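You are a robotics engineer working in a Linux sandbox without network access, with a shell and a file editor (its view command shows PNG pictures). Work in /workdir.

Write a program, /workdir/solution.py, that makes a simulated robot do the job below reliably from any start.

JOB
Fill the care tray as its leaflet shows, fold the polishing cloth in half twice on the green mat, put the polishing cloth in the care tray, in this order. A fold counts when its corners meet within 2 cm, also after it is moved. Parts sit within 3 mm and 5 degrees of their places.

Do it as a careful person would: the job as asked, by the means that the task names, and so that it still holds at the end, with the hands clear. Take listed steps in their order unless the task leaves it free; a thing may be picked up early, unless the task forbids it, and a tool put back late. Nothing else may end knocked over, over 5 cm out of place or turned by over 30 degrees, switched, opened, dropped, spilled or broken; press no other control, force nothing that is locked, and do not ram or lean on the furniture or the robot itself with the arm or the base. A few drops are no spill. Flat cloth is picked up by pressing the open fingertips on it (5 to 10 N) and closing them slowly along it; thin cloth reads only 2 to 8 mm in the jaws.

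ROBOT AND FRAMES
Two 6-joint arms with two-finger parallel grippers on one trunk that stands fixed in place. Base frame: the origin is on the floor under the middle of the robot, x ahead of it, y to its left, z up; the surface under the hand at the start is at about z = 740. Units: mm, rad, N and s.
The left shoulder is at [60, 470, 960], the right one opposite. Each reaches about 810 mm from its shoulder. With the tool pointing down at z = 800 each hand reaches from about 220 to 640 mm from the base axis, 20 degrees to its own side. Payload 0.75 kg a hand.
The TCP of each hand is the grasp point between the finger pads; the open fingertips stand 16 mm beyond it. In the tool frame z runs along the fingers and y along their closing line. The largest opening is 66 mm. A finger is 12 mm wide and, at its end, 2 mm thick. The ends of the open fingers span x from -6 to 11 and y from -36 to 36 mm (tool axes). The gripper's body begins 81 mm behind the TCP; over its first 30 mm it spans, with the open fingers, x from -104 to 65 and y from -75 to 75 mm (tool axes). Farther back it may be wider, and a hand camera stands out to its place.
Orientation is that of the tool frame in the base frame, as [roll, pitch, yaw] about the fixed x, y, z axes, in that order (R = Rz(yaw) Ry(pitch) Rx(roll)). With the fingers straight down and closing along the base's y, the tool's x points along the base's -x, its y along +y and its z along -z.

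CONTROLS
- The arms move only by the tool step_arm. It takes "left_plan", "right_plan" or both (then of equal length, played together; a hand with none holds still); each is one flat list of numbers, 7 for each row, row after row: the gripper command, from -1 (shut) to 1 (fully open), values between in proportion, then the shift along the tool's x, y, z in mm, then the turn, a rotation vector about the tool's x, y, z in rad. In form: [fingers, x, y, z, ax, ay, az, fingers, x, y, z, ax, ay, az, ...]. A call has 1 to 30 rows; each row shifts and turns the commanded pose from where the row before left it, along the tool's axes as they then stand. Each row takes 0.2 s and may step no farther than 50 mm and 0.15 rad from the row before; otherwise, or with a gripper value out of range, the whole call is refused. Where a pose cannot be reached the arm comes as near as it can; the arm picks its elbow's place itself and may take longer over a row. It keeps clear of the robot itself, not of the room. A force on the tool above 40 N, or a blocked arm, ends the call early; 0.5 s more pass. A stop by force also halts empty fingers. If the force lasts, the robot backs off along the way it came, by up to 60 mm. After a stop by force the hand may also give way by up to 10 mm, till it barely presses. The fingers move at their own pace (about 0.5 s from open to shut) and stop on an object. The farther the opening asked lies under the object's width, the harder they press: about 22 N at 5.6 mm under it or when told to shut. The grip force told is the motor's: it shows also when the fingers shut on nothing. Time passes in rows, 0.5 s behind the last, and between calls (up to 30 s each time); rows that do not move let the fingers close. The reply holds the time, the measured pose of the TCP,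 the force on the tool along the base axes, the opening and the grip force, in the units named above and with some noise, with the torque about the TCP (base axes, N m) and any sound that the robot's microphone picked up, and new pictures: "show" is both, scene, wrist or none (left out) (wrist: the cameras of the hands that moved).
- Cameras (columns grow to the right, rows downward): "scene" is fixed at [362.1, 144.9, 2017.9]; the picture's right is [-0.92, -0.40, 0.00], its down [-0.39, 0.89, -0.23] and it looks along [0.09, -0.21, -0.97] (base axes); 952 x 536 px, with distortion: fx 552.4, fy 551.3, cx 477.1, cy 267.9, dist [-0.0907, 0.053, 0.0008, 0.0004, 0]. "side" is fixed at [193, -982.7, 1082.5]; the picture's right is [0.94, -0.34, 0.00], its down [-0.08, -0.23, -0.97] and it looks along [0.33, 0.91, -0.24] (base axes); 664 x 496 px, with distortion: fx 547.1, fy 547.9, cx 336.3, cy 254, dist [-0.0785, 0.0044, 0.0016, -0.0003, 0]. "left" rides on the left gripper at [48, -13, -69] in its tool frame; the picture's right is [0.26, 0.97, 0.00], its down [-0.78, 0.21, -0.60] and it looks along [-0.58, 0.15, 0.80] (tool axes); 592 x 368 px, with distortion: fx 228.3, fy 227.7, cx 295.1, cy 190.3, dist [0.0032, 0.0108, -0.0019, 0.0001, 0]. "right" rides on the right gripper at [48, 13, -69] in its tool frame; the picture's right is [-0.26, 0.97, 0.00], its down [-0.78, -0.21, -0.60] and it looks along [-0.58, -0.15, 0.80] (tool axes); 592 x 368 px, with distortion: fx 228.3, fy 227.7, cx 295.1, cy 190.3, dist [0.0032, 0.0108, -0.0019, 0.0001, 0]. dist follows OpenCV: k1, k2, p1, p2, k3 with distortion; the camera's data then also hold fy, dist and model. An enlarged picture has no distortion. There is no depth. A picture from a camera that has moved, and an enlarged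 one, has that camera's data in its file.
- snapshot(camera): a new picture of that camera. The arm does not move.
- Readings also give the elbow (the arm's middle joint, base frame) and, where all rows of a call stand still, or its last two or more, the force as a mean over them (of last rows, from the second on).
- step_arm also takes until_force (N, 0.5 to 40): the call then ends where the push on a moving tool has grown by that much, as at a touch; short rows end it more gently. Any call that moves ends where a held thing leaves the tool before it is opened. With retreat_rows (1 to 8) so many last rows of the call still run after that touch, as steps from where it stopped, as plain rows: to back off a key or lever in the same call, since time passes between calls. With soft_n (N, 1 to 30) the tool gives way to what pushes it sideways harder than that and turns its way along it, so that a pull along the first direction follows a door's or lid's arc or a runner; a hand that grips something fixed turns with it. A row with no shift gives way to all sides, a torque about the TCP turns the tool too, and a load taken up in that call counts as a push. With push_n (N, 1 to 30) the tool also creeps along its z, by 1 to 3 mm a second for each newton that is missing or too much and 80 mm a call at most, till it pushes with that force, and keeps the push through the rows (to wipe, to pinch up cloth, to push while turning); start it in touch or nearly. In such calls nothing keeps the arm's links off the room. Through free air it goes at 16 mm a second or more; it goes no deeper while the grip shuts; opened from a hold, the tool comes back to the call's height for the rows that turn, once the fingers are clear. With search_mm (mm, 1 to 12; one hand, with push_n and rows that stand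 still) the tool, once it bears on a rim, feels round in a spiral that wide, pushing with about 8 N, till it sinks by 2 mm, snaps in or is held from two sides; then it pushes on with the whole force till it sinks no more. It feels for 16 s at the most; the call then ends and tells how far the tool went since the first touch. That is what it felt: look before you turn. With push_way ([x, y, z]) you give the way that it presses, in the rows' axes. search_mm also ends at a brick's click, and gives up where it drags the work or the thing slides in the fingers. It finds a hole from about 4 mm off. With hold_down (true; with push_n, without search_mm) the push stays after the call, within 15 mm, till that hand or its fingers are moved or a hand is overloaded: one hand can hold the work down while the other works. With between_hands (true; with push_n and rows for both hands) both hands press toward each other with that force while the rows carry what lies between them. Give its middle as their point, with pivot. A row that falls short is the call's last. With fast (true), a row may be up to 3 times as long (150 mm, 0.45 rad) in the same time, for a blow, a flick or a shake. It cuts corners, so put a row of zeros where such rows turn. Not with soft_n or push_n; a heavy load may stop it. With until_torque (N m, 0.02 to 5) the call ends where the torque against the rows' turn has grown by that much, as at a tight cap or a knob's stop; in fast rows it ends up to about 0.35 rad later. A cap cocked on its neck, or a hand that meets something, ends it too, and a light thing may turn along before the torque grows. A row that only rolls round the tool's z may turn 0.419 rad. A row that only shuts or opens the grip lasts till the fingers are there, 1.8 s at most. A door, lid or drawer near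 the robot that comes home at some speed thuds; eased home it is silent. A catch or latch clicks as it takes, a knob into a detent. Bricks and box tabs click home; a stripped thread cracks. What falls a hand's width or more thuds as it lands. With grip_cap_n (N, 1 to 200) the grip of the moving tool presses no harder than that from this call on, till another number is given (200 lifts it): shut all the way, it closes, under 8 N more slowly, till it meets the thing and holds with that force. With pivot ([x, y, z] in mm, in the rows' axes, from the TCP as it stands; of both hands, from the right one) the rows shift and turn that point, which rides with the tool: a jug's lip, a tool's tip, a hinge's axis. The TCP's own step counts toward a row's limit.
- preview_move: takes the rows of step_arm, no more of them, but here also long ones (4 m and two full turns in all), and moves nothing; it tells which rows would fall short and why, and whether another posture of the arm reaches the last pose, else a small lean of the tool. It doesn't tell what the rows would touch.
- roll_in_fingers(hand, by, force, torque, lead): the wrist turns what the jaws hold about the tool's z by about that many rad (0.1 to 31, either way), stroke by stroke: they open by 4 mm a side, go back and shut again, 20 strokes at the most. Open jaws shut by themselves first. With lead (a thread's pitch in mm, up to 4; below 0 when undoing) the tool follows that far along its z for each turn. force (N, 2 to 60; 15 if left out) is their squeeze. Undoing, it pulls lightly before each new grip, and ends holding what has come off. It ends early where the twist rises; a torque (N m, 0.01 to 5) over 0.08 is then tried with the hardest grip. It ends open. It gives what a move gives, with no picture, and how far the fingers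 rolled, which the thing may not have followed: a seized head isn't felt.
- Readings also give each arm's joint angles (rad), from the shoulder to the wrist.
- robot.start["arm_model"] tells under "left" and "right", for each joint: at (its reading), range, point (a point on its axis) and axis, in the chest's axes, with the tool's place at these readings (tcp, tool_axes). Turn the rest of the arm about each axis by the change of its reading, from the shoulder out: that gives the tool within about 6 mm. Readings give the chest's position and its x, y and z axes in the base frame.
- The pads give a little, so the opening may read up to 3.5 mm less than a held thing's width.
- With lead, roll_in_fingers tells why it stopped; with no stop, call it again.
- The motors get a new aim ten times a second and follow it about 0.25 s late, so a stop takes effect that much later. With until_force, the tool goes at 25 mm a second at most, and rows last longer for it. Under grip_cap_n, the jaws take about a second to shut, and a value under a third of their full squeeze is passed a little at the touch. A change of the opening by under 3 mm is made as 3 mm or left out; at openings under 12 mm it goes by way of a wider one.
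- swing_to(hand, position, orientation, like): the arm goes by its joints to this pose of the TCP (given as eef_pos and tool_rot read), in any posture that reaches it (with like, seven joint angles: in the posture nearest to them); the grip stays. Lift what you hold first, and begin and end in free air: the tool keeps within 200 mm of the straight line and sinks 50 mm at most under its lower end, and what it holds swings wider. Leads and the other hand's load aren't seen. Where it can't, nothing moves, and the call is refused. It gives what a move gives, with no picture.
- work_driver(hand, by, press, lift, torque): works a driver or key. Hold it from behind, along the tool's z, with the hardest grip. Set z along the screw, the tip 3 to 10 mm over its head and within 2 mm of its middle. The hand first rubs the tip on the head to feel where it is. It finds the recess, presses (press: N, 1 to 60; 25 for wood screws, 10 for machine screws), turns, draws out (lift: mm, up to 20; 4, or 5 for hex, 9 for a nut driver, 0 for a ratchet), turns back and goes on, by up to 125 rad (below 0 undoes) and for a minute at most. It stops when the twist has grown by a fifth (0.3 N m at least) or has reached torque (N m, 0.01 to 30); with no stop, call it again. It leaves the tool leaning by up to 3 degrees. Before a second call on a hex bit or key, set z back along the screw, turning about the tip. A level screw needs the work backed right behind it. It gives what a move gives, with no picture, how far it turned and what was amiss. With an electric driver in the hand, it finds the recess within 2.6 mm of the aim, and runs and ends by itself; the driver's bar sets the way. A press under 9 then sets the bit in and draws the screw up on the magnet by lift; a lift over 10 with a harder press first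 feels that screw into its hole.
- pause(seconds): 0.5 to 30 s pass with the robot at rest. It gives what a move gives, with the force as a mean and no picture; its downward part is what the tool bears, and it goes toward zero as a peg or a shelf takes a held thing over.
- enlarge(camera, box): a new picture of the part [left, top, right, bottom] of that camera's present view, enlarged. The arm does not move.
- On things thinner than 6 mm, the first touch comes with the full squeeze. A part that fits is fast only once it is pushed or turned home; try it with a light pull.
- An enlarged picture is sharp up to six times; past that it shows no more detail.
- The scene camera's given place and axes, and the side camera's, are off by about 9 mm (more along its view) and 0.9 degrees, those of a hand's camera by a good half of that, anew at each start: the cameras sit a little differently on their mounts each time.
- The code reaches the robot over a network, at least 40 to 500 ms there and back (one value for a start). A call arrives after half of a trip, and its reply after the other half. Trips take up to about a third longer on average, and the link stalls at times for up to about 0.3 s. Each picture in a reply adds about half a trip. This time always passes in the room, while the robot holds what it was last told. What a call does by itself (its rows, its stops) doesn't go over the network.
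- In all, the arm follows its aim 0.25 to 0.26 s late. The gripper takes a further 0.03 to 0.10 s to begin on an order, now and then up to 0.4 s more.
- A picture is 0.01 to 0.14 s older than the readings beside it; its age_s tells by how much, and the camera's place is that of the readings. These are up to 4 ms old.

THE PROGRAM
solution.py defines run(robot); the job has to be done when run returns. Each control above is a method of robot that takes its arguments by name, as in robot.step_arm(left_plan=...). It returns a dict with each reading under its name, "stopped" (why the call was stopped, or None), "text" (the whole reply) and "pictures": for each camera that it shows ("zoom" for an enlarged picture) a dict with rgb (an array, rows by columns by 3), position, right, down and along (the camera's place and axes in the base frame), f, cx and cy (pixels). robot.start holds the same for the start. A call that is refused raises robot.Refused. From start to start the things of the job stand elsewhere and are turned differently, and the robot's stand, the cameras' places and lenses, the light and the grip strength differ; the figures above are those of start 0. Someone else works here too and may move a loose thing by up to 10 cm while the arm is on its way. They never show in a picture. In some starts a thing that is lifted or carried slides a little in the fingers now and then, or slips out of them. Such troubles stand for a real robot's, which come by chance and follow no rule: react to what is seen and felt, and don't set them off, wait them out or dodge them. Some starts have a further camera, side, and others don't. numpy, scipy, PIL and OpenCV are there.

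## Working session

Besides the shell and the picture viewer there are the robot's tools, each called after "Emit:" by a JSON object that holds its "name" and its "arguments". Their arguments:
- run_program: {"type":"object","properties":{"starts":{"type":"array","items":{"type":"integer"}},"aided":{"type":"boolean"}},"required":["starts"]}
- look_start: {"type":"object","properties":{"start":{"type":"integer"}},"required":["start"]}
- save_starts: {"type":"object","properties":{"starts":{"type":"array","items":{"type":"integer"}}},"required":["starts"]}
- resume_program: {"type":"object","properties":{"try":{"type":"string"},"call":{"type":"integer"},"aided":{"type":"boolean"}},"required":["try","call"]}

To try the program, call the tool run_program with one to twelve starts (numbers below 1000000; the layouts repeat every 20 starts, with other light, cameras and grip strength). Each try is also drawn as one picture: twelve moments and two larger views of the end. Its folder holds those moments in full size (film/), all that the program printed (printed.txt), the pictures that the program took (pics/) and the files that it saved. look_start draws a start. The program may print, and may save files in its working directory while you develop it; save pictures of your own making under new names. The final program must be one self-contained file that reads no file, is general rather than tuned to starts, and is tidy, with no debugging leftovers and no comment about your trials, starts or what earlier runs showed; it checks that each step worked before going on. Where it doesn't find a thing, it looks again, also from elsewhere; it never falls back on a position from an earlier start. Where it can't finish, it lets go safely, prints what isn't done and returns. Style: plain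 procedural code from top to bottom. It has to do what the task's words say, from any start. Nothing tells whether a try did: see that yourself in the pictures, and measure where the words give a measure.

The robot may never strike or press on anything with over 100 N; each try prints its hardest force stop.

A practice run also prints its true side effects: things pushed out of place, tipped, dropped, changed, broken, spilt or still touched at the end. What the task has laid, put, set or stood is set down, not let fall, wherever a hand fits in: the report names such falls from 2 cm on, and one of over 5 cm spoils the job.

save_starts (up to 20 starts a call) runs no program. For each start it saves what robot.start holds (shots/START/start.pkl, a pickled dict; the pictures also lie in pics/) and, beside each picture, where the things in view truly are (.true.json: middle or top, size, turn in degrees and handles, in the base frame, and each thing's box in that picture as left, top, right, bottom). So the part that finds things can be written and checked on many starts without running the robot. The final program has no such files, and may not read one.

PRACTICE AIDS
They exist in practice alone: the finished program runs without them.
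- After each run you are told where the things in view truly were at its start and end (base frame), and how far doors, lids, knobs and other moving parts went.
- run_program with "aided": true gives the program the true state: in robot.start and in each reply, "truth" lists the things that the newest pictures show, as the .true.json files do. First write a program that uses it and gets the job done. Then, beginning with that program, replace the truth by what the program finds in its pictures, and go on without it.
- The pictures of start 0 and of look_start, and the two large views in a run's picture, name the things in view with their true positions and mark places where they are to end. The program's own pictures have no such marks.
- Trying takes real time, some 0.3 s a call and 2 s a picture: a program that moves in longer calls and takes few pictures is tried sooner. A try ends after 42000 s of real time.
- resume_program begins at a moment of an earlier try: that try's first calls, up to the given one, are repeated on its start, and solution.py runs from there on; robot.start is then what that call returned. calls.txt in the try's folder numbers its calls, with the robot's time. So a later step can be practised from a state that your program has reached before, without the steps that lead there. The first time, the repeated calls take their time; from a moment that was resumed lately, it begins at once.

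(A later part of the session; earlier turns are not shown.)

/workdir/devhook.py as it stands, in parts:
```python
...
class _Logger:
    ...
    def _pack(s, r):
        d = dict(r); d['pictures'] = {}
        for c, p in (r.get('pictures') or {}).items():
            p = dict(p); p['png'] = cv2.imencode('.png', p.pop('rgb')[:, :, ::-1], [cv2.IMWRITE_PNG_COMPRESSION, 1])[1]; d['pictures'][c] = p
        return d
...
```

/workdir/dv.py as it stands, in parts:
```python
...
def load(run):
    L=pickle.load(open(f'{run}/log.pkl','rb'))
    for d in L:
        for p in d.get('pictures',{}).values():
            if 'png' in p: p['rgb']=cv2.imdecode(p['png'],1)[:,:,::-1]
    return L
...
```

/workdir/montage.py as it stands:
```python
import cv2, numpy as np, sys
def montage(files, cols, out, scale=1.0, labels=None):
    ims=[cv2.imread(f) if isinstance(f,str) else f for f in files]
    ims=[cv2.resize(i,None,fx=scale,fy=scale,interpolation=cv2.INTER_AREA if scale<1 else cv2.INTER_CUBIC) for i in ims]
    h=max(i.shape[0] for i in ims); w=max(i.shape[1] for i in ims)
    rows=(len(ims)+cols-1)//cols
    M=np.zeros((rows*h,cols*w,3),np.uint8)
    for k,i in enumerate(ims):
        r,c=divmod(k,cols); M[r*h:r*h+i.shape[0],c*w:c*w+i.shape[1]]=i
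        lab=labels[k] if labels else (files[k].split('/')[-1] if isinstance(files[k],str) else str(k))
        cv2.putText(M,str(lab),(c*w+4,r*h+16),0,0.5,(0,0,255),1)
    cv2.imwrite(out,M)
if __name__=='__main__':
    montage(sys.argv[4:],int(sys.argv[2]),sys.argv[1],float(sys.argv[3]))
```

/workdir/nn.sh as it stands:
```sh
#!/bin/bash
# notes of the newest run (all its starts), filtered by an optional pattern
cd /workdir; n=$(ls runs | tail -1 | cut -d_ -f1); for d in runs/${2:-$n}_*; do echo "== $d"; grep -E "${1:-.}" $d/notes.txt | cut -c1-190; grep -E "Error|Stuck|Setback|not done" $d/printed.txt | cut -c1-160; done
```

Emit:
{"name": "run_program", "arguments": {"starts": [0,1,2,8,9,13,10,16,18,5,15,17], "aided": true}}

```text
start 0: the program ran to its end; ended at 243 s after 115 calls; force stops 0; side effects: none; picture: runs/072_start0/film.png
truly, at the start (base frame, mm): polish tin middle [408.0, 77.0, 759.0], turned 51.0 degrees; oil bottle middle [417.0, 250.0, 784.0], turned 156.0 degrees; wax brush middle [477.0, 109.0, 781.0], turned 90.0 degrees; beech touch up pen middle [550.0, 120.0, 792.0], turned -90.0 degrees; white touch up pen middle [550.0, 200.0, 792.0], turned -90.0 degrees; beech filler stick middle [453.0, 163.0, 770.0], turned -41.0 degrees; white filler stick middle [630.0, 123.0, 770.0], turned 21.0 degrees; polishing cloth middle [532.0, -113.0, 744.0], its own corners [[380.0, 14.0, 743.0], [398.0, -263.0, 743.0], [683.0, -231.0, 743.0], [668.0, 24.0, 743.0]], 94% lying open; green mat top [520.0, -115.0, 742.0], turned -90.0 degrees; care tray top [576.0, -420.0, 744.0], turned -90.0 degrees; care tray middle [520.0, -420.0, 755.0], turned -90.0 degrees; small drawer box middle [620.0, 480.0, 762.0], turned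 -90.0 degrees
truly, at the end (base frame, mm): polish tin middle [394.0, 93.0, 758.0], turned 56.0 degrees; oil bottle middle [417.0, 250.0, 784.0], turned 156.0 degrees; wax brush middle [477.0, 109.0, 781.0], turned 90.0 degrees; beech touch up pen middle [550.0, 120.0, 792.0], turned -90.0 degrees; white touch up pen middle [550.0, 200.0, 792.0], turned -90.0 degrees; beech filler stick middle [453.0, 163.0, 770.0], turned -41.0 degrees; white filler stick middle [630.0, 123.0, 770.0], turned 21.0 degrees; polishing cloth middle [577.0, -427.0, 748.0], its own corners [[647.0, -483.0, 750.0], [636.0, -494.0, 745.0], [638.0, -500.0, 747.0], [641.0, -500.0, 750.0]], 26% lying open; green mat top [520.0, -115.0, 742.0], turned -90.0 degrees; care tray top [576.0, -420.0, 744.0], turned -90.0 degrees; riser side middle [415.0, -730.0, 780.0], turned 90.0 degrees; riser divider middle [485.0, -730.0, 780.0], turned 90.0 degrees; care tray middle [520.0, -420.0, 755.0], turned -90.0 degrees; riser side middle [555.0, -730.0, 780.0], turned 90.0 degrees
cpu 6.5

start 1: the program ran to its end; ended at 257 s after 118 calls; force stops 0; side effects: none; picture: runs/072_start1/film.png
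truly, at the start (base frame, mm): polish tin middle [390.0, 226.0, 758.0], turned -56.0 degrees; oil bottle middle [627.0, 172.0, 784.0], turned 140.0 degrees; wax brush middle [643.0, 236.0, 781.0], turned -105.0 degrees; beech touch up pen middle [500.0, 170.0, 792.0], turned -90.0 degrees; white touch up pen middle [500.0, 250.0, 792.0], turned -90.0 degrees; beech filler stick middle [301.0, 187.0, 770.0], turned 121.0 degrees; white filler stick middle [412.0, 150.0, 770.0], turned -106.0 degrees; polishing cloth middle [482.0, -29.0, 744.0], its own corners [[330.0, 98.0, 743.0], [348.0, -179.0, 743.0], [633.0, -147.0, 743.0], [618.0, 108.0, 743.0]], 94% lying open; green mat top [470.0, -65.0, 742.0], turned -90.0 degrees; care tray top [526.0, -370.0, 744.0], turned -90.0 degrees; small drawer box middle [570.0, 530.0, 762.0], turned -90.0 degrees
truly, at the end (base frame, mm): polish tin middle [390.0, 226.0, 758.0], turned -56.0 degrees; oil bottle middle [627.0, 172.0, 784.0], turned 140.0 degrees; wax brush middle [643.0, 236.0, 781.0], turned -105.0 degrees; beech touch up pen middle [500.0, 170.0, 792.0], turned -90.0 degrees; white touch up pen middle [500.0, 250.0, 792.0], turned -90.0 degrees; beech filler stick middle [301.0, 187.0, 770.0], turned 121.0 degrees; white filler stick middle [412.0, 150.0, 770.0], turned -106.0 degrees; polishing cloth middle [525.0, -372.0, 749.0], its own corners [[598.0, -432.0, 753.0], [587.0, -444.0, 745.0], [590.0, -444.0, 746.0], [595.0, -437.0, 751.0]], 27% lying open; green mat top [470.0, -65.0, 742.0], turned -90.0 degrees; care tray top [526.0, -370.0, 744.0], turned -90.0 degrees; riser side middle [365.0, -680.0, 780.0], turned 90.0 degrees; riser divider middle [435.0, -680.0, 780.0], turned 90.0 degrees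; riser side middle [505.0, -680.0, 780.0], turned 90.0 degrees; care tray middle [470.0, -370.0, 755.0], turned -90.0 degrees; small drawer box middle [570.0, 530.0, 762.0], turned -90.0 degrees
cpu 6.1

start 2: the program ran to its end; ended at 249 s after 111 calls; force stops 0; side effects: none; picture: runs/072_start2/film.png
truly, at the start (base frame, mm): polish tin middle [659.0, 257.0, 758.0], turned -84.0 degrees; oil bottle middle [431.0, 317.0, 784.0], turned -110.0 degrees; wax brush middle [576.0, 201.0, 781.0], turned 81.0 degrees; beech touch up pen middle [500.0, 220.0, 792.0], turned -90.0 degrees; white touch up pen middle [500.0, 300.0, 792.0], turned -90.0 degrees; beech filler stick middle [585.0, 294.0, 770.0], turned -67.0 degrees; white filler stick middle [360.0, 213.0, 770.0], turned 85.0 degrees; polishing cloth middle [479.0, -26.0, 745.0], its own corners [[321.0, 93.0, 743.0], [353.0, -183.0, 743.0], [636.0, -136.0, 743.0], [608.0, 118.0, 743.0]], 94% lying open; green mat top [470.0, -15.0, 742.0], turned -90.0 degrees; care tray top [526.0, -320.0, 744.0], turned -90.0 degrees; care tray middle [470.0, -320.0, 755.0], turned -90.0 degrees; small drawer box middle [570.0, 580.0, 762.0], turned -90.0 degrees
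truly, at the end (base frame, mm): polish tin middle [659.0, 257.0, 758.0], turned -84.0 degrees; oil bottle middle [431.0, 317.0, 784.0], turned -110.0 degrees; wax brush middle [576.0, 201.0, 781.0], turned 81.0 degrees; beech touch up pen middle [500.0, 220.0, 792.0], turned -90.0 degrees; white touch up pen middle [500.0, 300.0, 792.0], turned -90.0 degrees; beech filler stick middle [585.0, 294.0, 770.0], turned -67.0 degrees; white filler stick middle [364.0, 253.0, 752.0], turned 85.0 degrees; polishing cloth middle [527.0, -324.0, 748.0], its own corners [[591.0, -391.0, 751.0], [585.0, -394.0, 745.0], [589.0, -397.0, 747.0], [591.0, -395.0, 750.0]], 26% lying open; green mat top [470.0, -15.0, 742.0], turned -90.0 degrees; care tray top [526.0, -320.0, 744.0], turned -90.0 degrees; riser side middle [365.0, -630.0, 780.0], turned 90.0 degrees; riser divider middle [435.0, -630.0, 780.0], turned 90.0 degrees; riser side middle [505.0, -630.0, 780.0], turned 90.0 degrees; care tray middle [470.0, -320.0, 755.0], turned -90.0 degrees; small drawer box middle [570.0, 580.0, 762.0], turned -90.0 degrees
cpu 6.0

start 8: the program ran to its end; ended at 272 s after 111 calls; force stops 0; side effects: none; picture: runs/072_start8/film.png
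truly, at the start (base frame, mm): polish tin middle [384.0, 371.0, 758.0], turned 94.0 degrees; oil bottle middle [541.0, 319.0, 784.0], turned -16.0 degrees; wax brush middle [461.0, 475.0, 781.0], turned 172.0 degrees; beech touch up pen middle [500.0, 320.0, 792.0], turned -90.0 degrees; white touch up pen middle [500.0, 400.0, 792.0], turned -90.0 degrees; beech filler stick middle [667.0, 292.0, 770.0], turned 77.0 degrees; white filler stick middle [645.0, 460.0, 770.0], turned -85.0 degrees; polishing cloth middle [481.0, 89.0, 744.0], its own corners [[327.0, 214.0, 743.0], [349.0, -63.0, 743.0], [634.0, -27.0, 743.0], [615.0, 228.0, 743.0]], 94% lying open; green mat top [470.0, 85.0, 742.0], turned -90.0 degrees; care tray top [526.0, -220.0, 744.0], turned -90.0 degrees; care tray middle [470.0, -220.0, 755.0], turned -90.0 degrees
truly, at the end (base frame, mm): polish tin middle [384.0, 371.0, 758.0], turned 94.0 degrees; oil bottle middle [541.0, 319.0, 784.0], turned -16.0 degrees; wax brush middle [461.0, 475.0, 781.0], turned 172.0 degrees; beech touch up pen middle [500.0, 320.0, 792.0], turned -90.0 degrees; white touch up pen middle [500.0, 400.0, 792.0], turned -90.0 degrees; beech filler stick middle [667.0, 292.0, 770.0], turned 77.0 degrees; white filler stick middle [645.0, 460.0, 770.0], turned -85.0 degrees; polishing cloth middle [523.0, -223.0, 749.0], its own corners [[591.0, -286.0, 753.0], [588.0, -294.0, 746.0], [591.0, -293.0, 746.0], [589.0, -290.0, 751.0]], 26% lying open; green mat top [470.0, 85.0, 742.0], turned -90.0 degrees; care tray top [526.0, -220.0, 744.0], turned -90.0 degrees; riser side middle [365.0, -530.0, 780.0], turned 90.0 degrees; riser divider middle [435.0, -530.0, 780.0], turned 90.0 degrees; riser side middle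 [505.0, -530.0, 780.0], turned 90.0 degrees; small drawer box middle [570.0, 680.0, 762.0], turned -90.0 degrees
cpu 5.9

start 9: the program ran to its end; ended at 291 s after 112 calls; force stops 0; side effects: none; picture: runs/072_start9/film.png
truly, at the start (base frame, mm): polish tin middle [462.0, 392.0, 758.0], turned 62.0 degrees; oil bottle middle [323.0, 239.0, 784.0], turned -144.0 degrees; wax brush middle [681.0, 169.0, 781.0], turned -97.0 degrees; beech touch up pen middle [500.0, 220.0, 792.0], turned -90.0 degrees; white touch up pen middle [500.0, 300.0, 792.0], turned -90.0 degrees; beech filler stick middle [340.0, 292.0, 770.0], turned 137.0 degrees; white filler stick middle [430.0, 268.0, 770.0], turned -160.0 degrees; polishing cloth middle [475.0, -32.0, 744.0], its own corners [[315.0, 85.0, 743.0], [351.0, -191.0, 743.0], [633.0, -140.0, 743.0], [602.0, 114.0, 743.0]], 94% lying open; green mat top [470.0, -15.0, 742.0], turned -90.0 degrees; care tray top [526.0, -320.0, 744.0], turned -90.0 degrees; care tray middle [470.0, -320.0, 755.0], turned -90.0 degrees; small drawer box middle [570.0, 580.0, 762.0], turned -90.0 degrees
truly, at the end (base frame, mm): polish tin middle [462.0, 392.0, 758.0], turned 62.0 degrees; oil bottle middle [323.0, 239.0, 784.0], turned -144.0 degrees; wax brush middle [681.0, 169.0, 781.0], turned -97.0 degrees; beech touch up pen middle [500.0, 220.0, 792.0], turned -90.0 degrees; white touch up pen middle [500.0, 300.0, 792.0], turned -90.0 degrees; beech filler stick middle [340.0, 292.0, 770.0], turned 137.0 degrees; white filler stick middle [430.0, 268.0, 770.0], turned -160.0 degrees; polishing cloth middle [527.0, -323.0, 749.0], its own corners [[588.0, -389.0, 752.0], [575.0, -397.0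, 745.0], [582.0, -399.0, 747.0], [587.0, -393.0, 750.0]], 25% lying open; green mat top [470.0, -15.0, 742.0], turned -90.0 degrees; care tray top [526.0, -320.0, 744.0], turned -90.0 degrees; riser side middle [365.0, -630.0, 780.0], turned 90.0 degrees; riser divider middle [435.0, -630.0, 780.0], turned 90.0 degrees; riser side middle [505.0, -630.0, 780.0], turned 90.0 degrees; care tray middle [470.0, -320.0, 755.0], turned -90.0 degrees; small drawer box middle [570.0, 580.0, 762.0], turned -90.0 degrees
cpu 6.4

start 13: the program ran to its end; ended at 296 s after 115 calls; force stops 0; side effects: none; picture: runs/072_start13/film.png
truly, at the start (base frame, mm): polish tin middle [644.0, 268.0, 758.0], turned -165.0 degrees; oil bottle middle [691.0, 182.0, 784.0], turned -3.0 degrees; wax brush middle [467.0, 283.0, 781.0], turned -112.0 degrees; beech touch up pen middle [550.0, 220.0, 792.0], turned -90.0 degrees; white touch up pen middle [550.0, 300.0, 792.0], turned -90.0 degrees; beech filler stick middle [400.0, 352.0, 770.0], turned -49.0 degrees; white filler stick middle [613.0, 350.0, 770.0], turned -53.0 degrees; polishing cloth middle [528.0, -30.0, 744.0], its own corners [[375.0, 96.0, 743.0], [394.0, -181.0, 743.0], [679.0, -148.0, 743.0], [664.0, 108.0, 743.0]], 94% lying open; green mat top [520.0, -15.0, 742.0], turned -90.0 degrees; care tray top [576.0, -320.0, 744.0], turned -90.0 degrees; care tray middle [520.0, -320.0, 755.0], turned -90.0 degrees
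truly, at the end (base frame, mm): polish tin middle [644.0, 268.0, 758.0], turned -165.0 degrees; oil bottle middle [691.0, 182.0, 784.0], turned -3.0 degrees; wax brush middle [467.0, 283.0, 781.0], turned -112.0 degrees; beech touch up pen middle [550.0, 220.0, 792.0], turned -90.0 degrees; white touch up pen middle [550.0, 300.0, 792.0], turned -90.0 degrees; beech filler stick middle [400.0, 352.0, 770.0], turned -49.0 degrees; white filler stick middle [613.0, 350.0, 770.0], turned -53.0 degrees; polishing cloth middle [572.0, -314.0, 749.0], its own corners [[640.0, -366.0, 760.0], [630.0, -382.0, 745.0], [637.0, -379.0, 746.0], [643.0, -386.0, 752.0]], 27% lying open; green mat top [520.0, -15.0, 742.0], turned -90.0 degrees; care tray top [576.0, -320.0, 744.0], turned -90.0 degrees; riser side middle [415.0, -630.0, 780.0], turned 90.0 degrees; riser divider middle [485.0, -630.0, 780.0], turned 90.0 degrees; riser side middle [555.0, -630.0, 780.0], turned 90.0 degrees; care tray middle [520.0, -320.0, 755.0], turned -90.0 degrees; small drawer box middle [620.0, 580.0, 762.0], turned -90.0 degrees
cpu 7.0

start 10: the program ran to its end; ended at 242 s after 113 calls; force stops 0; side effects: none; picture: runs/072_start10/film.png
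truly, at the start (base frame, mm): polish tin middle [328.0, 380.0, 758.0], turned -175.0 degrees; oil bottle middle [584.0, 407.0, 784.0], turned 143.0 degrees; wax brush middle [694.0, 265.0, 781.0], turned 14.0 degrees; beech touch up pen middle [500.0, 270.0, 792.0], turned -90.0 degrees; white touch up pen middle [500.0, 350.0, 792.0], turned -90.0 degrees; beech filler stick middle [383.0, 291.0, 770.0], turned -90.0 degrees; white filler stick middle [324.0, 458.0, 770.0], turned 32.0 degrees; polishing cloth middle [482.0, 60.0, 744.0], its own corners [[338.0, 196.0, 743.0], [339.0, -82.0, 743.0], [625.0, -67.0, 743.0], [626.0, 188.0, 743.0]], 95% lying open; green mat top [470.0, 35.0, 742.0], turned -90.0 degrees; care tray top [526.0, -270.0, 744.0], turned -90.0 degrees; care tray middle [470.0, -270.0, 755.0], turned -90.0 degrees
truly, at the end (base frame, mm): polish tin middle [328.0, 380.0, 758.0], turned -175.0 degrees; oil bottle middle [584.0, 407.0, 784.0], turned 143.0 degrees; wax brush middle [694.0, 265.0, 781.0], turned 14.0 degrees; beech touch up pen middle [500.0, 270.0, 792.0], turned -90.0 degrees; white touch up pen middle [500.0, 350.0, 792.0], turned -90.0 degrees; beech filler stick middle [383.0, 291.0, 770.0], turned -90.0 degrees; white filler stick middle [324.0, 458.0, 770.0], turned 32.0 degrees; polishing cloth middle [522.0, -270.0, 749.0], its own corners [[588.0, -325.0, 754.0], [583.0, -340.0, 745.0], [592.0, -333.0, 747.0], [590.0, -342.0, 753.0]], 26% lying open; green mat top [470.0, 35.0, 742.0], turned -90.0 degrees; care tray top [526.0, -270.0, 744.0], turned -90.0 degrees; riser side middle [365.0, -580.0, 780.0], turned 90.0 degrees; riser divider middle [435.0, -580.0, 780.0], turned 90.0 degrees; riser side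 middle [505.0, -580.0, 780.0], turned 90.0 degrees; small drawer box middle [570.0, 630.0, 762.0], turned -90.0 degrees; care tray middle [470.0, -270.0, 755.0], turned -90.0 degrees
cpu 6.0

start 16: the program ran to its end; ended at 255 s after 114 calls; force stops 0; side effects: none; picture: runs/072_start16/film.png
truly, at the start (base frame, mm): polish tin middle [367.0, 373.0, 758.0], turned 59.0 degrees; oil bottle middle [636.0, 326.0, 784.0], turned 17.0 degrees; wax brush middle [593.0, 218.0, 781.0], turned -108.0 degrees; beech touch up pen middle [500.0, 220.0, 792.0], turned -90.0 degrees; white touch up pen middle [500.0, 300.0, 792.0], turned -90.0 degrees; beech filler stick middle [320.0, 290.0, 770.0], turned 153.0 degrees; white filler stick middle [435.0, 240.0, 770.0], turned 122.0 degrees; polishing cloth middle [474.0, -17.0, 744.0], its own corners [[310.0, 94.0, 743.0], [356.0, -180.0, 743.0], [636.0, -119.0, 743.0], [595.0, 134.0, 743.0]], 94% lying open; green mat top [470.0, -15.0, 742.0], turned -90.0 degrees; care tray top [526.0, -320.0, 744.0], turned -90.0 degrees; care tray middle [470.0, -320.0, 755.0], turned -90.0 degrees
truly, at the end (base frame, mm): polish tin middle [367.0, 373.0, 758.0], turned 59.0 degrees; oil bottle middle [636.0, 326.0, 784.0], turned 17.0 degrees; wax brush middle [593.0, 218.0, 781.0], turned -108.0 degrees; beech touch up pen middle [500.0, 220.0, 792.0], turned -90.0 degrees; white touch up pen middle [500.0, 300.0, 792.0], turned -90.0 degrees; beech filler stick middle [320.0, 290.0, 770.0], turned 153.0 degrees; white filler stick middle [435.0, 240.0, 770.0], turned 122.0 degrees; polishing cloth middle [532.0, -302.0, 752.0], its own corners [[628.0, -248.0, 769.0], [587.0, -386.0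, 745.0], [597.0, -383.0, 747.0], [580.0, -393.0, 767.0]], 30% lying open; green mat top [470.0, -15.0, 742.0], turned -90.0 degrees; care tray top [526.0, -320.0, 744.0], turned -90.0 degrees; riser side middle [365.0, -630.0, 780.0], turned 90.0 degrees; riser divider middle [435.0, -630.0, 780.0], turned 90.0 degrees; riser side middle [505.0, -630.0, 780.0], turned 90.0 degrees; care tray middle [470.0, -320.0, 755.0], turned -90.0 degrees; small drawer box middle [570.0, 580.0, 762.0], turned -90.0 degrees
cpu 6.1

start 18: the program ran to its end; ended at 247 s after 112 calls; force stops 0; side effects: none; picture: runs/072_start18/film.png
truly, at the start (base frame, mm): polish tin middle [388.0, 251.0, 758.0], turned -76.0 degrees; oil bottle middle [570.0, 280.0, 784.0], turned 42.0 degrees; wax brush middle [352.0, 337.0, 781.0], turned -122.0 degrees; beech touch up pen middle [500.0, 220.0, 792.0], turned -90.0 degrees; white touch up pen middle [500.0, 300.0, 792.0], turned -90.0 degrees; beech filler stick middle [466.0, 256.0, 770.0], turned 161.0 degrees; white filler stick middle [566.0, 382.0, 770.0], turned -94.0 degrees; polishing cloth middle [467.0, 8.0, 744.0], its own corners [[305.0, 122.0, 743.0], [346.0, -153.0, 743.0], [627.0, -97.0, 743.0], [591.0, 157.0, 743.0]], 94% lying open; green mat top [470.0, -15.0, 742.0], turned -90.0 degrees; care tray top [526.0, -320.0, 744.0], turned -90.0 degrees; care tray middle [470.0, -320.0, 755.0], turned -90.0 degrees
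truly, at the end (base frame, mm): polish tin middle [388.0, 251.0, 758.0], turned -76.0 degrees; oil bottle middle [570.0, 280.0, 784.0], turned 42.0 degrees; wax brush middle [352.0, 337.0, 781.0], turned -122.0 degrees; beech touch up pen middle [500.0, 220.0, 792.0], turned -90.0 degrees; white touch up pen middle [500.0, 300.0, 792.0], turned -90.0 degrees; beech filler stick middle [466.0, 256.0, 770.0], turned 161.0 degrees; white filler stick middle [566.0, 382.0, 770.0], turned -94.0 degrees; polishing cloth middle [528.0, -320.0, 749.0], its own corners [[603.0, -377.0, 752.0], [584.0, -394.0, 747.0], [596.0, -384.0, 747.0], [601.0, -384.0, 750.0]], 26% lying open; green mat top [470.0, -15.0, 742.0], turned -90.0 degrees; care tray top [526.0, -320.0, 744.0], turned -90.0 degrees; riser side middle [365.0, -630.0, 780.0], turned 90.0 degrees; riser divider middle [435.0, -630.0, 780.0], turned 90.0 degrees; riser side middle [505.0, -630.0, 780.0], turned 90.0 degrees; small drawer box middle [570.0, 580.0, 762.0], turned -90.0 degrees; care tray middle [470.0, -320.0, 755.0], turned -90.0 degrees
cpu 6.4

start 5: the program ran to its end; ended at 237 s after 112 calls; force stops 0; side effects: none; picture: runs/072_start5/film.png
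truly, at the start (base frame, mm): polish tin middle [612.0, 318.0, 758.0], turned -7.0 degrees; oil bottle middle [294.0, 393.0, 784.0], turned -30.0 degrees; wax brush middle [376.0, 255.0, 781.0], turned -67.0 degrees; beech touch up pen middle [450.0, 220.0, 792.0], turned -90.0 degrees; white touch up pen middle [450.0, 300.0, 792.0], turned -90.0 degrees; beech filler stick middle [528.0, 281.0, 770.0], turned -44.0 degrees; white filler stick middle [427.0, 367.0, 770.0], turned -178.0 degrees; polishing cloth middle [425.0, -5.0, 744.0], its own corners [[283.0, 133.0, 743.0], [280.0, -144.0, 743.0], [566.0, -134.0, 743.0], [571.0, 122.0, 743.0]], 93% lying open; green mat top [420.0, -15.0, 742.0], turned -90.0 degrees; care tray top [476.0, -320.0, 744.0], turned -90.0 degrees; care tray middle [420.0, -320.0, 755.0], turned -90.0 degrees
truly, at the end (base frame, mm): polish tin middle [612.0, 318.0, 758.0], turned -7.0 degrees; oil bottle middle [294.0, 393.0, 784.0], turned -30.0 degrees; wax brush middle [375.0, 303.0, 752.0], turned -3.0 degrees; beech touch up pen middle [450.0, 220.0, 792.0], turned -90.0 degrees; white touch up pen middle [450.0, 300.0, 792.0], turned -90.0 degrees; beech filler stick middle [528.0, 281.0, 770.0], turned -44.0 degrees; white filler stick middle [427.0, 367.0, 770.0], turned -178.0 degrees; polishing cloth middle [470.0, -295.0, 752.0], its own corners [[542.0, -190.0, 747.0], [536.0, -388.0, 745.0], [539.0, -387.0, 746.0], [521.0, -376.0, 760.0]], 34% lying open; green mat top [420.0, -15.0, 742.0], turned -90.0 degrees; care tray top [476.0, -320.0, 744.0], turned -90.0 degrees; riser side middle [315.0, -630.0, 780.0], turned 90.0 degrees; riser divider middle [385.0, -630.0, 780.0], turned 90.0 degrees; riser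 side middle [455.0, -630.0, 780.0], turned 90.0 degrees; small drawer box middle [520.0, 580.0, 762.0], turned -90.0 degrees; care tray middle [420.0, -320.0, 755.0], turned -90.0 degrees; riser back middle [615.0, -710.0, 780.0], turned -90.0 degrees
cpu 6.2

start 15: the program ran to its end; ended at 249 s after 112 calls; force stops 0; side effects: none; picture: runs/072_start15/film.png
truly, at the start (base frame, mm): polish tin middle [390.0, 294.0, 758.0], turned 108.0 degrees; oil bottle middle [647.0, 421.0, 784.0], turned -108.0 degrees; wax brush middle [400.0, 411.0, 781.0], turned 1.0 degrees; beech touch up pen middle [550.0, 270.0, 792.0], turned -90.0 degrees; white touch up pen middle [550.0, 350.0, 792.0], turned -90.0 degrees; beech filler stick middle [559.0, 443.0, 770.0], turned -35.0 degrees; white filler stick middle [465.0, 431.0, 770.0], turned -3.0 degrees; polishing cloth middle [518.0, 74.0, 744.0], its own corners [[364.0, 198.0, 743.0], [387.0, -79.0, 743.0], [671.0, -41.0, 743.0], [651.0, 214.0, 743.0]], 94% lying open; green mat top [520.0, 35.0, 742.0], turned -90.0 degrees; care tray top [576.0, -270.0, 744.0], turned -90.0 degrees; care tray middle [520.0, -270.0, 755.0], turned -90.0 degrees
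truly, at the end (base frame, mm): polish tin middle [390.0, 294.0, 758.0], turned 108.0 degrees; oil bottle middle [647.0, 421.0, 784.0], turned -108.0 degrees; wax brush middle [400.0, 411.0, 781.0], turned 1.0 degrees; beech touch up pen middle [550.0, 270.0, 792.0], turned -90.0 degrees; white touch up pen middle [550.0, 350.0, 792.0], turned -90.0 degrees; beech filler stick middle [559.0, 443.0, 770.0], turned -35.0 degrees; white filler stick middle [465.0, 431.0, 770.0], turned -3.0 degrees; polishing cloth middle [580.0, -273.0, 749.0], its own corners [[639.0, -335.0, 753.0], [647.0, -340.0, 746.0], [649.0, -336.0, 746.0], [640.0, -351.0, 753.0]], 27% lying open; green mat top [520.0, 35.0, 742.0], turned -90.0 degrees; care tray top [576.0, -270.0, 744.0], turned -90.0 degrees; riser side middle [415.0, -580.0, 780.0], turned 90.0 degrees; riser divider middle [485.0, -580.0, 780.0], turned 90.0 degrees; riser side middle [555.0, -580.0, 780.0], turned 90.0 degrees; small drawer box middle [620.0, 630.0, 762.0], turned -90.0 degrees
cpu 6.4

start 17: the program ran to its end; ended at 255 s after 112 calls; force stops 0; side effects: none; picture: runs/072_start17/film.png
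truly, at the start (base frame, mm): polish tin middle [586.0, 193.0, 758.0], turned 14.0 degrees; oil bottle middle [493.0, 372.0, 784.0], turned 22.0 degrees; wax brush middle [314.0, 228.0, 781.0], turned 89.0 degrees; beech touch up pen middle [500.0, 220.0, 792.0], turned -90.0 degrees; white touch up pen middle [500.0, 300.0, 792.0], turned -90.0 degrees; beech filler stick middle [328.0, 274.0, 770.0], turned 31.0 degrees; white filler stick middle [617.0, 317.0, 770.0], turned -164.0 degrees; polishing cloth middle [460.0, -15.0, 744.0], its own corners [[307.0, 110.0, 743.0], [327.0, -166.0, 743.0], [612.0, -132.0, 743.0], [595.0, 123.0, 743.0]], 94% lying open; green mat top [470.0, -15.0, 742.0], turned -90.0 degrees; care tray top [526.0, -320.0, 744.0], turned -90.0 degrees; care tray middle [470.0, -320.0, 755.0], turned -90.0 degrees
truly, at the end (base frame, mm): polish tin middle [586.0, 193.0, 758.0], turned 14.0 degrees; oil bottle middle [493.0, 372.0, 784.0], turned 22.0 degrees; wax brush middle [314.0, 228.0, 781.0], turned 89.0 degrees; beech touch up pen middle [500.0, 220.0, 792.0], turned -90.0 degrees; white touch up pen middle [500.0, 300.0, 792.0], turned -90.0 degrees; beech filler stick middle [328.0, 274.0, 770.0], turned 31.0 degrees; white filler stick middle [617.0, 317.0, 770.0], turned -164.0 degrees; polishing cloth middle [527.0, -320.0, 749.0], its own corners [[594.0, -382.0, 753.0], [583.0, -394.0, 745.0], [586.0, -395.0, 747.0], [593.0, -386.0, 751.0]], 25% lying open; green mat top [470.0, -15.0, 742.0], turned -90.0 degrees; care tray top [526.0, -320.0, 744.0], turned -90.0 degrees; riser side middle [365.0, -630.0, 780.0], turned 90.0 degrees; riser divider middle [435.0, -630.0, 780.0], turned 90.0 degrees; riser side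 middle [505.0, -630.0, 780.0], turned 90.0 degrees; care tray middle [470.0, -320.0, 755.0], turned -90.0 degrees; small drawer box middle [570.0, 580.0, 762.0], turned -90.0 degrees
cpu 6.3
```

```bash
cd /workdir; ./nn.sh 'FOLD|fold 2|BAY|pulled|lifted|carry' 072 | cut -c1-130
```

```text
== runs/072_start0
FOLD1 gaps 2 1 [-1, -1, -2] [0, 0, -1] top 748.0
fold 2: right lean 12 tilt -12 pull 0 length 289 variant (46, 18, 20, 20, 35, 35) 32
   lifted 4.0 22
FOLD2 worst 13 from FR: NR [0, 0, -1] NL [-3, 8, 9] FL [-4, -4, 5] top 762.0
carry: lean 0.0 overhang 0.2
   lifted 3.7 22
BAY worst 19 from FR: NR [-2, 6, -2] NL [9, 17, 3] FL [3, 0, 3] top 766.0
== runs/072_start1
FOLD1 gaps 2 3 [0, -1, -2] [-1, -2, -2] top 746.0
fold 2: right lean 18 tilt -12 pull 0 length 290 variant (46, 18, 20, 20, 35, 35) 32
   lifted 4.0 32
FOLD2 worst 23 from FR: NR [0, -3, -2] NL [3, 13, 14] FL [0, 3, 4] top 761.0
carry: lean 0.0 overhang -0.7
   lifted 7.9 11
BAY worst 18 from FR: NR [-3, 0, -1] NL [8, 12, 7] FL [5, 7, 5] top 769.0
== runs/072_start10
FOLD1 gaps 3 2 [-1, -2, -2] [0, -1, -2] top 746.0
fold 2: left lean 0 tilt 6 pull 60 length 289 variant (48, 16, 30, 14, 50, 40) 32
   lifted 2.5 33
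   pulled [ 8. 59.  0.] yaw -88.6 taut 256.0
FOLD1 gaps 8 9 [-2, -8, -1] [-2, -9, -1] top 773.0
FOLD2 worst 26 from FR: NR [-3, -9, -1] NL [-11, 13, 10] FL [-4, -6, 9] top 775.0
carry: lean 0.0 overhang -2.4
   lifted 3.9 33
BAY worst 18 from FR: NR [-9, -7, -2] NL [-4, 8, 7] FL [-2, -9, 6] top 767.0
== runs/072_start13
FOLD1 gaps 2 3 [1, -1, -1] [-1, -1, -3] top 747.0
fold 2: left lean 0 tilt 18 pull 90 length 289 variant (46, 18, 20, 20, 35, 35) 32
   lifted 2.4 33
   pulled [-13.  84.   0.] yaw -90.7 taut 267.1
FOLD1 gaps 15 9 [-11, -10, 0] [0, -9, -3] top 760.0
FOLD2 worst 65 from FR: NR [-1, -7, -3] NL [-11, 49, 29] FL [1, -5, 9] top 775.0
carry: lean 0.0 overhang -1.5
   lifted 3.6 32
BAY worst 24 from FR: NR [-7, -3, -1] NL [3, 13, 14] FL [6, -7, 6] top 768.0
== runs/072_start15
FOLD1 gaps 3 2 [0, -2, -2] [0, -1, -2] top 750.0
fold 2: left lean 0 tilt 12 pull 60 length 289 variant (48, 16, 30, 14, 50, 40) 20
   lifted 3.0 33
   pulled [-0. 51.  0.] yaw -90.1 taut 253.8
FOLD1 gaps 6 8 [-2, -5, 3] [-1, -8, -2] top 773.0
FOLD2 worst 20 from FR: NR [-1, -8, -1] NL [-14, 5, 8] FL [-10, -12, 11] top 771.0
carry: lean 0.0 overhang -1.8
   lifted 4.0 34
BAY worst 19 from FR: NR [-2, -4, 0] NL [-10, 1, 7] FL [-9, -15, 7] top 767.0
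== runs/072_start16
FOLD1 gaps 2 2 [0, 0, -2] [-2, -1, -1] top 746.0
fold 2: left lean 0 tilt 24 pull 60 length 290 variant (48, 16, 30, 14, 50, 40) 32
   lifted 2.7 30
   pulled [ 7. 53.  0.] yaw -85.3 taut 261.3
FOLD1 gaps 14 16 [7, -7, -10] [-7, -14, -1] top 770.0
FOLD2 worst 54 from FR: NR [-9, -14, -1] NL [-31, 24, 30] FL [-8, -10, 10] top 781.0
carry: lean 0.0 overhang -2.2
   lifted 3.7 30
BAY worst 153 from FR: NR [-10, -3, -2] NL [31, 135, 22] FL [-17, -10, 20] top 787.0
== runs/072_start17
FOLD1 gaps 2 2 [0, 1, -2] [-1, -1, -2] top 748.0
fold 2: left lean 0 tilt 18 pull 60 length 287 variant (48, 16, 30, 14, 50, 40) 20
   lifted 4.8 28
   pulled [-8. 54.  0.] yaw -91.4 taut 262.8
FOLD1 gaps 2 2 [-2, 1, -1] [0, 0, -2] top 758.0
FOLD2 worst 18 from FR: NR [0, -1, -2] NL [-1, 12, 11] FL [1, 7, 5] top 761.0
carry: lean 0.0 overhang -1.8
   lifted 4.0 28
BAY worst 18 from FR: NR [-3, 1, -2] NL [8, 13, 6] FL [7, 9, 4] top 766.0
== runs/072_start18
FOLD1 gaps 4 4 [1, -3, -2] [-2, -3, 0] top 749.0
fold 2: left lean 0 tilt 18 pull 60 length 290 variant (48, 16, 30, 14, 50, 40) 32
   lifted 4.1 33
   pulled [-5. 53.  0.] yaw -88.1 taut 252.5
FOLD1 gaps 4 4 [-1, -1, -4] [-1, -3, -2] top 769.0
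FOLD2 worst 20 from FR: NR [-1, -3, -1] NL [4, 13, 10] FL [3, -1, 4] top 761.0
carry: lean 0.0 overhang -4.1
   lifted 4.1 33
BAY worst 26 from FR: NR [-12, -10, 0] NL [7, 7, 5] FL [5, 0, 3] top 764.0
== runs/072_start2
FOLD1 gaps 2 3 [0, -1, -2] [0, -2, -2] top 751.0
fold 2: left lean 0 tilt 12 pull 60 length 288 variant (46, 18, 20, 20, 35, 35) 32
   lifted 4.8 32
   pulled [-5. 53.  0.] yaw -90.8 taut 262.1
FOLD1 gaps 2 3 [-1, -1, -1] [0, -2, -2] top 760.0
FOLD2 worst 16 from FR: NR [0, -2, -2] NL [-2, 9, 10] FL [-1, 3, 5] top 760.0
carry: lean 0.0 overhang -1.3
   lifted 3.6 32
BAY worst 9 from FR: NR [-4, 3, -2] NL [2, 6, 4] FL [2, 2, 3] top 761.0
== runs/072_start5
FOLD1 gaps 2 2 [0, -1, -2] [1, -1, -2] top 749.0
fold 2: left lean 0 tilt 18 pull 60 length 290 variant (48, 16, 30, 14, 50, 40) 32
   lifted 9.3 24
   pulled [-0. 38.  0.] yaw -88.7 taut 270.4
FOLD1 gaps 7 7 [1, -7, 0] [0, -7, -2] top 761.0
FOLD2 worst 199 from FR: NR [-1, -8, -2] NL [23, 189, 1] FL [-19, 4, 7] top 779.0
carry: lean 0.0 overhang -0.9
   lifted 6.6 12
BAY worst 198 from FR: NR [-3, -1, -1] NL [1, 197, 1] FL [-18, 11, 14] top 783.0
== runs/072_start8
FOLD1 gaps 2 3 [0, 0, -2] [-2, -1, -2] top 751.0
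fold 2: left lean 0 tilt 0 pull 30 length 289 variant (46, 18, 20, 20, 35, 35) 32
   lifted 4.3 29
   pulled [-0. 12.  0.] yaw -89.4 taut 262.2
FOLD1 gaps 4 4 [4, -1, -1] [-1, -4, -1] top 766.0
FOLD2 worst 10 from FR: NR [-1, -4, -2] NL [-5, 1, 6] FL [-7, -6, 2] top 760.0
carry: lean 0.0 overhang -1.2
   lifted 7.4 10
BAY worst 11 from FR: NR [-3, -1, 0] NL [0, 7, 7] FL [-2, 3, 5] top 770.0
== runs/072_start9
FOLD1 gaps 2 2 [0, 0, -2] [-1, -1, -1] top 750.0
fold 2: left lean 0 tilt 18 pull 60 length 288 variant (46, 18, 20, 20, 35, 35) 32
   lifted 4.7 32
   pulled [-2. 39.  0.] yaw -91.0 taut 262.9
FOLD1 gaps 5 3 [0, -2, -5] [-1, -3, -1] top 760.0
FOLD2 worst 16 from FR: NR [-1, -3, -1] NL [-5, 6, 11] FL [-5, -2, 4] top 761.0
carry: lean 0.0 overhang -2.0
   lifted 3.5 33
BAY worst 17 from FR: NR [-7, 2, -2] NL [6, 10, 5] FL [5, 6, 3] top 767.0
```

```bash
cd /workdir && for s in 2 8 9 17 18 0 1 15 10 13 16 5; do echo "== $s $(grep -E 'FOLD2|BAY' runs/072_start$s/notes.txt | cut -c1-14 | tr '\n' ' ')"; sed -n '/^fold 2/,/lifted/p' runs/072_start$s/notes.txt | grep -vE "fold 2|!!" | tr -s ' ' | tr '\n' ';' ; echo; done
cat > ff.py <<'EOF'
import sys,pickle,cv2,glob
from montage import montage
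# ff.py run starts(comma) cam idx(comma, counted from the end) cols height
run,starts,cam,idx=sys.argv[1],sys.argv[2].split(','),sys.argv[3],[int(k) for k in sys.argv[4].split(',')]; H=int(sys.argv[6]); ims=[]
for s in starts:
    L=pickle.load(open(f'runs/{run}_start{s}/log.pkl','rb'))
    Z=[r for n,kw,r in L if n=='enlarge' and kw['camera'] in cam.split(',')]
    for k in idx:
        im=cv2.imdecode(list(Z[k]['pictures'].values())[0]['png'],1); im=cv2.resize(im,None,fx=H/im.shape[0],fy=H/im.shape[0],interpolation=cv2.INTER_AREA)
        W=int(H*float(sys.argv[7]) if len(sys.argv)>7 else H*1.3); im=im[:,max(0,(im.shape[1]-W)//2):][:,:W].copy(); cv2.putText(im,'s'+s,(30,16),0,.55,(255,255,255),2); ims.append(im)
montage(ims,int(sys.argv[5]),'v/a.png')
EOF
python3 ff.py 072 2,8,9,17,18,0,1,15,10,13,16,5 scene -4 4 300
```

```text
== 2 FOLD2 worst 16 BAY worst 9 fr 
 landed [-7.4 42.6] [3.8 3.1] 2.9; felt [-6.6 43. ] [3.4 2.9] 10.4; jog 1.8 [ 5.1 40. ] [1.1 5.1] 11.4; swept [20.2 34.6] [3.2 6.7] 0.9; shut 4.8 32; lifted 4.8 32;
== 8 FOLD2 worst 10 BAY worst 11 f 
 landed [-7.5 42.4] [2.5 1.7] 5.7; felt [-7.4 42.5] [2.6 1.8] 5.0; jog 1.5 [ 7.5 42.5] [0.3 4.8] 14.1; swept [24.8 38.2] [0.7 4.3] 17.6; weak 6.2 7.6; shut 4.3 29; lifted 4.3 29;
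== 9 FOLD2 worst 16 BAY worst 17 f 
 landed [-6.1 43.7] [2.8 2.3] 3.5; felt [-5.2 44.3] [2.2 2. ] 11.7; jog 1.3 [ 5.6 41.2] [0.7 5. ] 15.2; swept [25. 37.8] [1. 4.3] 20.7; shut 4.7 33; lifted 4.7 32;
== 17 FOLD2 worst 18 BAY worst 18 f 
 landed [-8.5 41.4] [3.4 2.4] 4.4; felt [-8.1 41.5] [3.1 2.3] 7.3; jog 1.6 [ 0.3 36.1] [0.7 4.8] 9.7; swept [19.3 34.1] [3.3 6.5] 1.2; shut 5.0 29; lifted 4.8 28;
== 18 FOLD2 worst 20 BAY worst 26 f 
 landed [-6.9 43. ] [2.5 1.7] 3.6; felt [-5.9 44. ] [2. 1.4] 6.0; jog 1.6 [ 6.9 42.3] [-0.2 4.2] 13.8; swept [28.4 41.2] [0.3 4.1] 4.1; shut 7.2 14; lifted 4.1 33;
== 0 FOLD2 worst 13 BAY worst 19 f 
 landed [-11. 38.9] [9.2 7.5] 0.3; felt [-11.4 38.6] [7.3 5.5] 6.4;righ;right ;righ;right ;righ;righ; jog 1.3 [11.2 46.7] [4.2 8. ] 5.7;ri;righ; swept [40.7 56.5] [4.3 7.7] 6.9; shut 4.1 22; lifted 4.0 22;
== 1 FOLD2 worst 23 BAY worst 18 f 
 landed [-10.5 39.7] [8.8 7.4] 0.7; felt [-10.4 39.8] [8.5 7.1] 5.7;righ;righ;righ;righ;righ;righ; jog -0.0 [ 6.1 40.5] [ 7.1 10.9] 1.0;ri;righ; swept [32.1 47.3] [5.9 8.9] 5.5; shut 4.0 32; lifted 4.0 32;
== 15 FOLD2 worst 20 BAY worst 19 f 
 landed [-7.1 42.6] [3.5 2.5] 3.0; felt [-5.9 43.3] [2.7 2.1] 14.0; jog 1.6 [ 2.8 37.8] [0.5 4.4] 10.8; swept [29.6 43.4] [0.7 5. ] 7.5; shut 3.0 33; lifted 3.0 33;
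== 10 FOLD2 worst 26 BAY worst 18 f 
 landed [-9.7 40.3] [4. 2.7] 5.1; felt [-9.4 40.7] [4.1 2.9] 5.0; jog 1.4 [ 5.6 40.7] [1.5 6.1] 11.4; swept [20.9 34.1] [1.7 4.8] -0.5; shut 2.5 33; lifted 2.5 33;
== 13 FOLD2 worst 65 BAY worst 24 f 
 landed [-10.4 40.3] [4.6 3.2] 1.7; felt [-9.7 40.4] [4. 3.] 9.2; jog 1.8 [ 1. 36.5] [1.2 5. ] 10.2; swept [18.8 31.4] [4.4 7.1] 1.3; shut 2.4 33; lifted 2.4 33;
== 16 FOLD2 worst 54 BAY worst 153  
 landed [-5.1 44.5] [3.1 2.6] 4.2; felt [-5.3 44.3] [2.8 2.4] 8.9; jog 1.5 [ 5. 40.2] [0.9 4.8] 3.0; swept [21.9 36.3] [1. 5.1] 19.1; weak 4.4 5.7; shut 3.7 20; lifted 2.7 30;
== 5 FOLD2 worst 19 BAY worst 198  
 landed [-8. 42.2] [3.6 2.8] 3.4; felt [-6.7 42.8] [2.8 2.5] 11.9; jog 1.9 [ 3.9 39.5] [0.6 4.5] 9.4; swept [24. 36.9] [0.9 5. ] 11.5; shut 9.4 24; lifted 9.3 24;
```

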